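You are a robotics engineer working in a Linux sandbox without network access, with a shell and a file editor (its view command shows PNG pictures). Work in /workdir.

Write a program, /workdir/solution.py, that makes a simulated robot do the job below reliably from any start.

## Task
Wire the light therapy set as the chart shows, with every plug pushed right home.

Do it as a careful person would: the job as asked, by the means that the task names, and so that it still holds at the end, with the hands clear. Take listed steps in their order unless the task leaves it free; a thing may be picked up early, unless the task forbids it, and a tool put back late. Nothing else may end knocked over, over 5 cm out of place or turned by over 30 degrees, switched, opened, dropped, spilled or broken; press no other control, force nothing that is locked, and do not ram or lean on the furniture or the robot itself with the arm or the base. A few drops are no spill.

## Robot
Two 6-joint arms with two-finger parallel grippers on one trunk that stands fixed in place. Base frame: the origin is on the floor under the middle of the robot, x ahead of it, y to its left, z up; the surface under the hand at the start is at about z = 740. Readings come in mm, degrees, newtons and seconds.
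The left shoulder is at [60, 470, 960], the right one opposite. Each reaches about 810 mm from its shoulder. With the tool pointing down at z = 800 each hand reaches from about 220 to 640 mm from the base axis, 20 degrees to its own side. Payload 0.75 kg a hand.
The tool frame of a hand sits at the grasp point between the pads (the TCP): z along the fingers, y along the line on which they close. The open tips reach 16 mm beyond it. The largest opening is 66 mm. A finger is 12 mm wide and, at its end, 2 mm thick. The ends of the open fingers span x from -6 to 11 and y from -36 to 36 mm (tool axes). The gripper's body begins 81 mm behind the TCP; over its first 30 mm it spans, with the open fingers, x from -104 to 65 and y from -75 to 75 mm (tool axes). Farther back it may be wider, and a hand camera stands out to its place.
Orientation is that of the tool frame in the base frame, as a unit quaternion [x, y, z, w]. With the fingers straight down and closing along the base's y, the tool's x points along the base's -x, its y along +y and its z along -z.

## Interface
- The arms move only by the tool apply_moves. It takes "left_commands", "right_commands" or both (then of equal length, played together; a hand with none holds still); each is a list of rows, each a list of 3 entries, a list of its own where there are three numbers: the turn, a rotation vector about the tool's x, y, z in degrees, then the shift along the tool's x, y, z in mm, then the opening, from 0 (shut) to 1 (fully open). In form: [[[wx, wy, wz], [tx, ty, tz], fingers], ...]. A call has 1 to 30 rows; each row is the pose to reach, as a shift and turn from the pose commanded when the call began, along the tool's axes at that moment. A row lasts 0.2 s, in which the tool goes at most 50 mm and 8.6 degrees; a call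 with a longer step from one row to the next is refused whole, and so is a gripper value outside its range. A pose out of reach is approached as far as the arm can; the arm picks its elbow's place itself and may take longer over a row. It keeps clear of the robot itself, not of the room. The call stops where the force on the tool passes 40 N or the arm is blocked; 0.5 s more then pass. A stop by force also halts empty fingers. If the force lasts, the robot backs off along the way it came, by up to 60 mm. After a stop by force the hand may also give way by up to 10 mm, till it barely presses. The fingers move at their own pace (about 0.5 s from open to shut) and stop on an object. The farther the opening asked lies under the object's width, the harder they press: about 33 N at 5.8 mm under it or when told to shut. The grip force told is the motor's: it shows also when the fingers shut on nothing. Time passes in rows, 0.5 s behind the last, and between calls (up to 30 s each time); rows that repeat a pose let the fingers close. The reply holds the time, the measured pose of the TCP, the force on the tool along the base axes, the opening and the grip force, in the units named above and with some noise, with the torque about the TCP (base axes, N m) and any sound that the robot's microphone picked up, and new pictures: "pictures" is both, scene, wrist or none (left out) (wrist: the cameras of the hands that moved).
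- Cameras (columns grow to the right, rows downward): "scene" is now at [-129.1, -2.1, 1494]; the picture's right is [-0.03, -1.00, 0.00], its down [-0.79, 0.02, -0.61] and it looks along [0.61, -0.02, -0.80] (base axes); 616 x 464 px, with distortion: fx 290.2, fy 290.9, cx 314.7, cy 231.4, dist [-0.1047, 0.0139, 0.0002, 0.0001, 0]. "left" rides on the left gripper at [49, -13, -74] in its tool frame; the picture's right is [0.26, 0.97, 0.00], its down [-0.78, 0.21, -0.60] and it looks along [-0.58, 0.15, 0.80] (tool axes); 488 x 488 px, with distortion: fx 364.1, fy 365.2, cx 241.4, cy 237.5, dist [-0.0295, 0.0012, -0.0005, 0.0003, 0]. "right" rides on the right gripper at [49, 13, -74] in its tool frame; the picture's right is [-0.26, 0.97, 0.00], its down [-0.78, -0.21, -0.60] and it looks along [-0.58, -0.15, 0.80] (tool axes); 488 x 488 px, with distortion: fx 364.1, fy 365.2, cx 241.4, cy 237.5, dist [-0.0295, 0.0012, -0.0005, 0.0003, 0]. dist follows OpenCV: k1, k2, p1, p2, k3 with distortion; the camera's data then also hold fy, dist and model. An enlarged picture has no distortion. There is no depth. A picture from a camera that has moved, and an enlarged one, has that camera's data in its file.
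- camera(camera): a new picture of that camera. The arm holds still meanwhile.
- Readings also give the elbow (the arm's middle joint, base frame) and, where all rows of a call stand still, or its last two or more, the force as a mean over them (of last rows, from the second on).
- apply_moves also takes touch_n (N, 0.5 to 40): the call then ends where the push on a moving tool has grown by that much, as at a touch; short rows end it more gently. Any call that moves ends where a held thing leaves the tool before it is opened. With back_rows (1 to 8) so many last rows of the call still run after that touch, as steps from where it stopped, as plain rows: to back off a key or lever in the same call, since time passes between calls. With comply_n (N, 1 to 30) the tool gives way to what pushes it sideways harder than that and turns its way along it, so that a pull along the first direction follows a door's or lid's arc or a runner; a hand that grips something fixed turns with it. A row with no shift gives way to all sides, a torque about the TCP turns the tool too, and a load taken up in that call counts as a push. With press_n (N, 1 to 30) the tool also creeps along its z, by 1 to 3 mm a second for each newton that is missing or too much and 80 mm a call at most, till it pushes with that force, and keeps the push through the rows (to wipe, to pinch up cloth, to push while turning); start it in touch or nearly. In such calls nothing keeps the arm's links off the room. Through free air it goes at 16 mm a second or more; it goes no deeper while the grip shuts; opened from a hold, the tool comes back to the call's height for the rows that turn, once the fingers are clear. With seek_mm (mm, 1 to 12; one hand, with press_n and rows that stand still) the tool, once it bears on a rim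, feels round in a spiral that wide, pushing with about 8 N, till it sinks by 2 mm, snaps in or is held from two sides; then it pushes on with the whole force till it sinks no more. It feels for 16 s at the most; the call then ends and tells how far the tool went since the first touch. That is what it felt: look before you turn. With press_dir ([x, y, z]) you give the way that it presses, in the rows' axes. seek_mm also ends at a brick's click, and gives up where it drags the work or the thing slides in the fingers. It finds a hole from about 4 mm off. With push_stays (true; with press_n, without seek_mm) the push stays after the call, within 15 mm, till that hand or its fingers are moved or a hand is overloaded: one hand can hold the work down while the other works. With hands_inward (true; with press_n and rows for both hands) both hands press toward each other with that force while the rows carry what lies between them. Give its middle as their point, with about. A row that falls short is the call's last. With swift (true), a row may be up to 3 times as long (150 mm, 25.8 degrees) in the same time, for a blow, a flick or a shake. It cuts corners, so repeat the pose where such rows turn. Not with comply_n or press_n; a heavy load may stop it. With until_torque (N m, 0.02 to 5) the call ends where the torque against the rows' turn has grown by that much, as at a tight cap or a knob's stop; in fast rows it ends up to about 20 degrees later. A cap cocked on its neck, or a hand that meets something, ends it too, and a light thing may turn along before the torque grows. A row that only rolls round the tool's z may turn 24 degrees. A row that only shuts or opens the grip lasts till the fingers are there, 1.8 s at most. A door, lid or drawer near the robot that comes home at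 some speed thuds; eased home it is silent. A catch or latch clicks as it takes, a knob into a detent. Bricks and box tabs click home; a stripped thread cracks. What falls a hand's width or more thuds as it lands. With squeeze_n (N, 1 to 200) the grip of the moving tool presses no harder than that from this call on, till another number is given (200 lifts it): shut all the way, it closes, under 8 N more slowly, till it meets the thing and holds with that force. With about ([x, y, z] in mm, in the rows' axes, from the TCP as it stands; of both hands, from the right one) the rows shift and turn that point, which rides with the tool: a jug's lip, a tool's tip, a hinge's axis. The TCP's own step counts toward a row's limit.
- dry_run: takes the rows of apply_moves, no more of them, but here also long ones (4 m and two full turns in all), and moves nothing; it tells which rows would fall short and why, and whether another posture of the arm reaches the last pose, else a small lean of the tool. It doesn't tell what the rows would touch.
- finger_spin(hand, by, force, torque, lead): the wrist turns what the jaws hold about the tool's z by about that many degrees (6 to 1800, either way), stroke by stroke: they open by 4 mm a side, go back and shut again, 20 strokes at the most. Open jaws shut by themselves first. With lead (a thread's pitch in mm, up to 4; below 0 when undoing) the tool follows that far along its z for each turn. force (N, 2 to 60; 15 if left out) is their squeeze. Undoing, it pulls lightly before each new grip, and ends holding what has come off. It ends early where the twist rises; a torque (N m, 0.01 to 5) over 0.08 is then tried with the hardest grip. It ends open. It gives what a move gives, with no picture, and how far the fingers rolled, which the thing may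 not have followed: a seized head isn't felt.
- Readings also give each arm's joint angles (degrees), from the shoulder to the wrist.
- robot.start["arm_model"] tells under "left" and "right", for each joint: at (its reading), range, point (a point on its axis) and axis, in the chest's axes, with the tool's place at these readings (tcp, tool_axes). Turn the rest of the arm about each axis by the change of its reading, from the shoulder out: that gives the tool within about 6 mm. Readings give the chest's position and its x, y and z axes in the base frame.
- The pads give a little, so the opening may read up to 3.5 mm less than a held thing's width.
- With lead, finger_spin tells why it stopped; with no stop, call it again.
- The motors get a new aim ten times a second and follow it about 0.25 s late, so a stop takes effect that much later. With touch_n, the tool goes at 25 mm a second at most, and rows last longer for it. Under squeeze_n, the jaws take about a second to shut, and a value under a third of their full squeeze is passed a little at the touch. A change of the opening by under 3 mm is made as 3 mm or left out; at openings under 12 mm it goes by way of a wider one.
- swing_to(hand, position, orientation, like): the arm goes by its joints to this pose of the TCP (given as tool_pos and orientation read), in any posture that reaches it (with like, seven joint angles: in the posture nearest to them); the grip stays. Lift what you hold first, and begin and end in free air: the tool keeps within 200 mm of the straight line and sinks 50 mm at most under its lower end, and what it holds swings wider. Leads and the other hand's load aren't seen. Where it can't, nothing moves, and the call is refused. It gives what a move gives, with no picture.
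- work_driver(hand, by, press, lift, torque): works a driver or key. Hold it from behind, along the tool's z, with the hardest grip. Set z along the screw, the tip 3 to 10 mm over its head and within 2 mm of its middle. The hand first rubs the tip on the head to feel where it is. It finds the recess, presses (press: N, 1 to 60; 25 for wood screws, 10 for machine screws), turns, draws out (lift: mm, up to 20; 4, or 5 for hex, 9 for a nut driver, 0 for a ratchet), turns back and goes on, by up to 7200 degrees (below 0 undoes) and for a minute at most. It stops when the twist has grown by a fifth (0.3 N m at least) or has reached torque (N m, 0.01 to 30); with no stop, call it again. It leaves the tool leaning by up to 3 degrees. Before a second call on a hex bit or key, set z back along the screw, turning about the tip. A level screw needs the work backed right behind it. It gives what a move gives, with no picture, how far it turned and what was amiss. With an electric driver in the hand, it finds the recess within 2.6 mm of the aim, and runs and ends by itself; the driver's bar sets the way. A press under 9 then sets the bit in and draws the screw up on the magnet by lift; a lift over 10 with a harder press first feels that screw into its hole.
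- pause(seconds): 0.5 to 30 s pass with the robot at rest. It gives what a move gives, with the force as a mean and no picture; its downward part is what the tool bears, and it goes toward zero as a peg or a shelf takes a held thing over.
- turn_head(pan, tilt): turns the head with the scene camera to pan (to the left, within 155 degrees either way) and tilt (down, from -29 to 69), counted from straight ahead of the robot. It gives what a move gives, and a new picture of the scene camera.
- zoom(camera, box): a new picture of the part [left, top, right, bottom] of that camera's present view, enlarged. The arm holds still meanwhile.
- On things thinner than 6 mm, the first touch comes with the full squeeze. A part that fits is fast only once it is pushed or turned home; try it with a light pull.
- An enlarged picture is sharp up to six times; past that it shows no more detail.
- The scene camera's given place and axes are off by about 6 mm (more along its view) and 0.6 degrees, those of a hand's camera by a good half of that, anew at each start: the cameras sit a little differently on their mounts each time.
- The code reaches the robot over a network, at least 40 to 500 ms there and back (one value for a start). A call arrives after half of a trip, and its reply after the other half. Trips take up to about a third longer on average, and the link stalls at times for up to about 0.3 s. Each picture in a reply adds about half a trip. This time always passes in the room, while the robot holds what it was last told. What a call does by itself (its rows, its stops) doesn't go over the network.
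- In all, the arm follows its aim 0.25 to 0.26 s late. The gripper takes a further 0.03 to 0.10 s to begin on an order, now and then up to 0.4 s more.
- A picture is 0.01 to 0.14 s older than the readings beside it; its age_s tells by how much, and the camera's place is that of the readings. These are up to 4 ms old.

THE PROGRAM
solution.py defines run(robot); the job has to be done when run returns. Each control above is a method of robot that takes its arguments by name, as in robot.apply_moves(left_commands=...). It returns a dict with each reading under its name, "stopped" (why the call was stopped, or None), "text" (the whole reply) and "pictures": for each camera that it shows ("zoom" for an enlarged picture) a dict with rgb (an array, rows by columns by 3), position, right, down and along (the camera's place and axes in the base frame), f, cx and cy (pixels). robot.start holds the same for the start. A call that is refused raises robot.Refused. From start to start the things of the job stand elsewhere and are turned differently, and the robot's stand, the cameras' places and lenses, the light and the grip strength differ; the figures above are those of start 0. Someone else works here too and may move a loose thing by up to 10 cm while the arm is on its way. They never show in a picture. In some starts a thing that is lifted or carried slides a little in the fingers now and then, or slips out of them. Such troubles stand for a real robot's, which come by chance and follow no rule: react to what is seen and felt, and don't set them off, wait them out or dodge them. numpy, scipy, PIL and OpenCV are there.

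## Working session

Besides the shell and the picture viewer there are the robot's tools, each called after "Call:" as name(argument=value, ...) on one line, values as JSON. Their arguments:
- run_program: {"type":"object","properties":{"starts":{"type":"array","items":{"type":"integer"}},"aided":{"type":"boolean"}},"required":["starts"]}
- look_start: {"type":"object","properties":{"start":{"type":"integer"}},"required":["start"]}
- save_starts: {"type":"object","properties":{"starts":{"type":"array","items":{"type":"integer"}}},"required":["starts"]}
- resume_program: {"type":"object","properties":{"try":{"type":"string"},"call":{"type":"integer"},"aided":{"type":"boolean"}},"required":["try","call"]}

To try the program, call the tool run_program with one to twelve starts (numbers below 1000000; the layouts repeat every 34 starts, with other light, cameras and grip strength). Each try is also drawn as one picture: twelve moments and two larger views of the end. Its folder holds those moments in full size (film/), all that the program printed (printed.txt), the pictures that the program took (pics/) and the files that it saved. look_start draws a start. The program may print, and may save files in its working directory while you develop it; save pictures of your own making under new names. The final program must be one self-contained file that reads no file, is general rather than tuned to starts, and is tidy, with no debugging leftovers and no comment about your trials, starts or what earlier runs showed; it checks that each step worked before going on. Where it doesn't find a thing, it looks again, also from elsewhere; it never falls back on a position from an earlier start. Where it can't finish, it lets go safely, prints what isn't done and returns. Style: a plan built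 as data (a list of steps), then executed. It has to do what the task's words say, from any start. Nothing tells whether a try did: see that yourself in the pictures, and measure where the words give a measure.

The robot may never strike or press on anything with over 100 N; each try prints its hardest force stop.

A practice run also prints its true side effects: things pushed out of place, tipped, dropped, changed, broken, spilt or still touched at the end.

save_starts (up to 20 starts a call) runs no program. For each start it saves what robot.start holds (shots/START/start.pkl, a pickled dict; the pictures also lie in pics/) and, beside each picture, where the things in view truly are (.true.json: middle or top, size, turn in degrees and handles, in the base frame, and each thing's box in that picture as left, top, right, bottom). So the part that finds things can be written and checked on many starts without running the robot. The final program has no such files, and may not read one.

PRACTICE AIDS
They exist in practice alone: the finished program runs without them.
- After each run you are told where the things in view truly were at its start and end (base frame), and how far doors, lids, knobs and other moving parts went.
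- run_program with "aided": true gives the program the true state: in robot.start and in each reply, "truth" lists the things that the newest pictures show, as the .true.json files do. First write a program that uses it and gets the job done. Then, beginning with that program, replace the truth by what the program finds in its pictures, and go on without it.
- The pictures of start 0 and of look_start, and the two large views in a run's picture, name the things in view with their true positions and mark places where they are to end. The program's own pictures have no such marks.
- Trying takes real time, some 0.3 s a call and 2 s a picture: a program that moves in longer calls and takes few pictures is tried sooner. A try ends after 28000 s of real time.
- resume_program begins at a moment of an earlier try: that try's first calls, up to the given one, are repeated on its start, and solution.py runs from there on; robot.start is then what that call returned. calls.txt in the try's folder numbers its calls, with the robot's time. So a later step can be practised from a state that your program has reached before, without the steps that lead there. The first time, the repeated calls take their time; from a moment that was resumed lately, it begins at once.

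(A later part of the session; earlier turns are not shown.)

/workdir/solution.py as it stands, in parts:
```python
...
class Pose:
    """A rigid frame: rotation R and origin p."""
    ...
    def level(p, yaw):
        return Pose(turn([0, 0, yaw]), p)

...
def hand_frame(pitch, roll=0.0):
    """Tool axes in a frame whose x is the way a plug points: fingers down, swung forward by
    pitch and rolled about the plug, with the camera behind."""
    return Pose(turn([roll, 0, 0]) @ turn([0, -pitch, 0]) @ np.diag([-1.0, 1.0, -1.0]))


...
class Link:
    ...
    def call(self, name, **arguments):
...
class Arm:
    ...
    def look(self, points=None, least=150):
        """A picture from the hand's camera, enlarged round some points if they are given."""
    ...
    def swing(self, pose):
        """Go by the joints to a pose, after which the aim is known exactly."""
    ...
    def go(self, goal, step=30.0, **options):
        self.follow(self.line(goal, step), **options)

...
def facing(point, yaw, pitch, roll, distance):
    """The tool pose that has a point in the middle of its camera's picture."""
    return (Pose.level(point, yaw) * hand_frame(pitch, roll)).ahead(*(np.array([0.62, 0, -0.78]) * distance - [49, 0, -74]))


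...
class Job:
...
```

```bash
cd /workdir; cp dev/final_042.py solution.py && cat >> solution.py <<'E'


def run(robot):
    job, seen = Job(robot), {}
    arm = job.arms[1]
    arm.swing(Pose(p=[300, -380, 1050]) * hand_frame(0))
    socket = Pose.level([593.5, -336.5, 770], -28)
    for k, (point, pitch, distance) in enumerate(((socket([40, 0, 20]), 0, 330), (socket([30, 0, 10]), 10, 260), (socket.p, -15, 260), (socket.p, -28, 240), (socket.p, -35, 230))):
        arm.go(facing(point, -5, pitch, 0, distance))
        for t in job.link.call("camera", camera="right")["truth"]:
            if t["name"] == "session timer":
                seen = (t["centre"], t.get("yaw"))
        view = arm.look(socket([[-25, 0, 0], [15, 0, 0]]), 130)
        cv2.imwrite(f"gap{k}.png", view.image[::-1, ::-1, ::-1].astype(np.uint8))
    print(seen)
E
```

```text
(no output)
```

Call:
resume_program(try="043_start342", call=625, aided=true)

```text
start 342: the program crashed; ended at 1308 s after 0 calls; force stops 0; side effects: none; picture: runs/045_start342/film.png
truly, at the start (base frame, mm): red lead middle [322.0, 216.0, 752.0]; red plug middle [302.0, 72.0, 756.0], turned -55.0 degrees; red plug middle [344.0, 72.0, 756.0], turned -5.0 degrees; yellow lead middle [326.0, -172.0, 752.0]; yellow plug middle [303.0, -36.0, 756.0], turned -174.0 degrees; yellow plug middle [345.0, -36.0, 756.0], turned -165.0 degrees; black lead middle [406.0, 217.0, 752.0]; black plug middle [386.0, 83.0, 756.0], turned -30.0 degrees; black plug middle [428.0, 84.0, 756.0], turned -92.0 degrees; blue lead middle [409.0, -171.0, 752.0]; blue plug middle [387.0, -27.0, 756.0], turned -5.0 degrees; blue plug middle [429.0, -27.0, 756.0], turned -172.0 degrees; lead board middle [366.0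, 23.0, 744.0], turned -89.0 degrees; red light panel middle [565.0, -200.0, 813.0], turned -89.0 degrees; light controller middle [574.0, 4.0, 782.0], turned -93.0 degrees; blue light panel middle [612.0, 197.0, 813.0], turned -88.0 degrees
truly, at the end (base frame, mm): red lead middle [374.0, -150.0, 757.0]; red plug middle [519.0, -201.0, 770.0], turned 89.0 degrees; red plug middle [506.0, -70.0, 770.0], turned 87.0 degrees; yellow lead middle [482.0, -169.0, 759.0]; yellow plug middle [501.0, -18.0, 770.0], turned -93.0 degrees; yellow plug middle [583.0, -331.0, 770.0], turned -119.0 degrees; black lead middle [424.0, 226.0, 756.0]; black plug middle [505.0, 87.0, 770.0], turned -90.0 degrees; black plug middle [567.0, 357.0, 770.0], turned 33.0 degrees; blue lead middle [404.0, 138.0, 760.0]; blue plug middle [565.0, 195.0, 770.0], turned 95.0 degrees; blue plug middle [512.0, 34.0, 770.0], turned 87.0 degrees; red light panel middle [565.0, -200.0, 813.0], turned -89.0 degrees
Traceback (most recent call last):
  File "solution.py", line 1667, in run
    job, seen = Job(robot), {}
                ~~~^^^^^^^
  File "solution.py", line 1240, in __init__
    self.arms = [Arm(self.link, name) for name in SIDE]
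                 ~~~^^^^^^^^^^^^^^^^^
  File "solution.py", line 197, in __init__
    self.wide = View(link.last["pictures"][name])
                     ~~~~~~~~~~~~~~~~~~~~~^^^^^^
KeyError: 'left'
```

```bash
cd /workdir && cp dev/final_042.py solution.py && cmp solution.py runs/043_start340/solution.py && echo "final restored"; python3 -c "
import cv2,glob,numpy as np
fs=sorted(glob.glob('runs/045_start342/gap*.png'))[-3:]; print(fs); cv2.imwrite('dev/m.png',np.hstack([cv2.imread(f) for f in fs]))"
```

```text
final restored
[]Traceback (most recent call last):
  File "<string>", line 3, in <module>
    fs=sorted(glob.glob('runs/045_start342/gap*.png'))[-3:]; print(fs); cv2.imwrite('dev/m.png',np.hstack([cv2.imread(f) for f in fs]))
                                                                                                ~~~~~~~~~^^^^^^^^^^^^^^^^^^^^^^^^^^^^^
    return _nx.concatenate(arrs, 1, dtype=dtype, casting=casting)
           ~~~~~~~~~~~~~~~^^^^^^^^^^^^^^^^^^^^^^^^^^^^^^^^^^^^^^^
ValueError: need at least one array to concatenate
```

```bash
cd /workdir && sed 's/^    job, seen = Job(robot), {}/    robot.start["pictures"] = {n: robot.camera(camera=n)["pictures"][n] for n in SIDE}\n&/' runs/045_start342/solution.py > solution.py && tail -15 solution.py | head -4
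```

```text
def run(robot):
    robot.start["pictures"] = {n: robot.camera(camera=n)["pictures"][n] for n in SIDE}
    job, seen = Job(robot), {}
```

Call:
resume_program(try="043_start342", call=625, aided=true)

```text
start 342: the program crashed; ended at 1329 s after 16 calls; force stops 0; side effects: none; picture: runs/046_start342/film.png
truly, at the start (base frame, mm): red lead middle [322.0, 216.0, 752.0]; red plug middle [302.0, 72.0, 756.0], turned -55.0 degrees; red plug middle [344.0, 72.0, 756.0], turned -5.0 degrees; yellow lead middle [326.0, -172.0, 752.0]; yellow plug middle [303.0, -36.0, 756.0], turned -174.0 degrees; yellow plug middle [345.0, -36.0, 756.0], turned -165.0 degrees; black lead middle [406.0, 217.0, 752.0]; black plug middle [386.0, 83.0, 756.0], turned -30.0 degrees; black plug middle [428.0, 84.0, 756.0], turned -92.0 degrees; blue lead middle [409.0, -171.0, 752.0]; blue plug middle [387.0, -27.0, 756.0], turned -5.0 degrees; blue plug middle [429.0, -27.0, 756.0], turned -172.0 degrees; lead board middle [366.0, 23.0, 744.0], turned -89.0 degrees; red light panel middle [565.0, -200.0, 813.0], turned -89.0 degrees; light controller middle [574.0, 4.0, 782.0], turned -93.0 degrees; blue light panel middle [612.0, 197.0, 813.0], turned -88.0 degrees
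truly, at the end (base frame, mm): red lead middle [374.0, -150.0, 757.0]; red plug middle [519.0, -201.0, 770.0], turned 89.0 degrees; red plug middle [506.0, -70.0, 770.0], turned 87.0 degrees; yellow lead middle [482.0, -169.0, 759.0]; yellow plug middle [501.0, -18.0, 770.0], turned -93.0 degrees; yellow plug middle [583.0, -331.0, 770.0], turned -119.0 degrees; black lead middle [424.0, 226.0, 756.0]; black plug middle [505.0, 87.0, 770.0], turned -90.0 degrees; black plug middle [567.0, 357.0, 770.0], turned 33.0 degrees; blue lead middle [404.0, 138.0, 760.0]; blue plug middle [565.0, 195.0, 770.0], turned 95.0 degrees; blue plug middle [512.0, 34.0, 770.0], turned 87.0 degrees; session timer middle [631.0, -358.0, 782.0], turned -119.0 degrees; red light panel middle [565.0, -200.0, 813.0], turned -89.0 degrees; light controller middle [575.0, 4.0, 782.0], turned -93.0 degrees; lead board middle [366.0, 23.0, 744.0], turned -89.0 degrees
Traceback (most recent call last):
  File "solution.py", line 1673, in run
    arm.go(facing(point, -5, pitch, 0, distance))
    ~~~~~~^^^^^^^^^^^^^^^^^^^^^^^^^^^^^^^^^^^^^^^
  File "solution.py", line 307, in go
    self.follow(self.line(goal, step), **options)
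    ~~~~~~~~~~~^^^^^^^^^^^^^^^^^^^^^^^^^^^^^^^^^^
  File "solution.py", line 284, in follow
    self.send(aims + aims[-1:])
    ~~~~~~~~~^^^^^^^^^^^^^^^^^^
  File "solution.py", line 258, in send
    self.check(self.link.call("apply_moves", **{f"{self.name}_commands": rows}, **options))
    ~~~~~~~~~~^^^^^^^^^^^^^^^^^^^^^^^^^^^^^^^^^^^^^^^^^^^^^^^^^^^^^^^^^^^^^^^^^^^^^^^^^^^^^
  File "solution.py", line 265, in check
    raise Setback(f"the {self.name} arm did not get where it was sent")
<run_path>.Setback: the right arm did not get where it was sent
```

```bash
cd /workdir && cp dev/final_042.py solution.py && cmp solution.py runs/043_start340/solution.py && echo "final restored"; python3 -c "
import cv2,glob,numpy as np
fs=sorted(glob.glob('runs/046_start342/gap*.png'))[-3:]; print(fs); cv2.imwrite('dev/m.png',np.hstack([cv2.imread(f) for f in fs]))"
```

```text
final restored
['runs/046_start342/gap1.png', 'runs/046_start342/gap2.png', 'runs/046_start342/gap3.png']
```

```bash
cd /workdir && cmp solution.py dev/final_042.py && echo SAME && python3 -m py_compile solution.py && wc -l solution.py && grep -n -E "open\(|imread|np\.load|pickle|truth|imwrite|\.save\(" solution.py; ls dev/m.png
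```

```text
SAME
1663 solution.py
dev/m.png
```

View /workdir/dev/m.png

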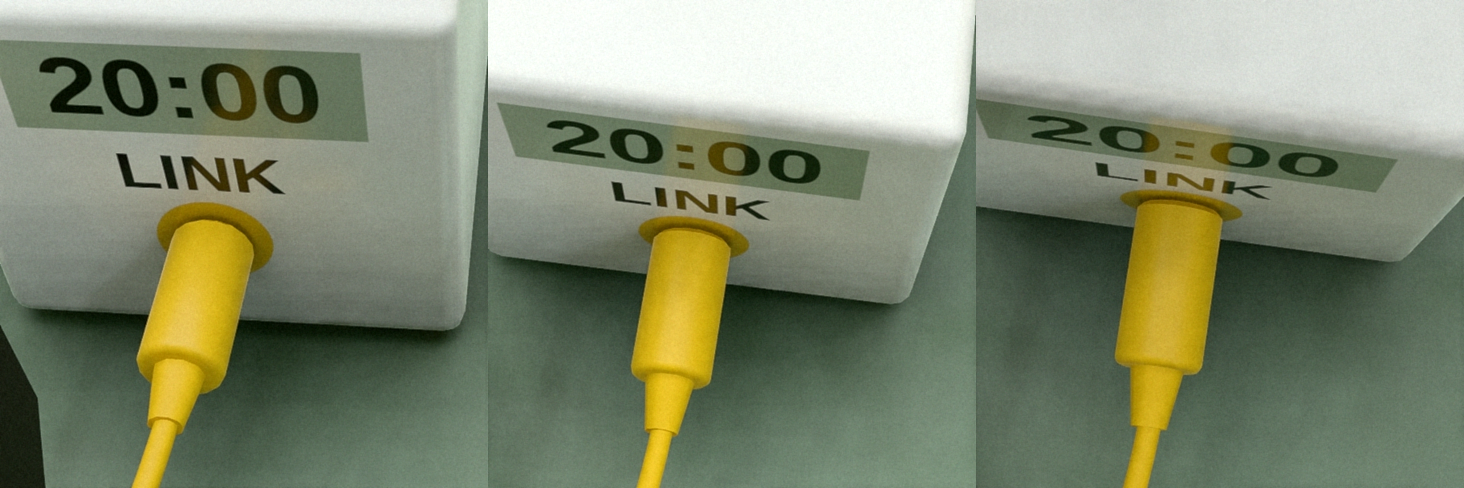

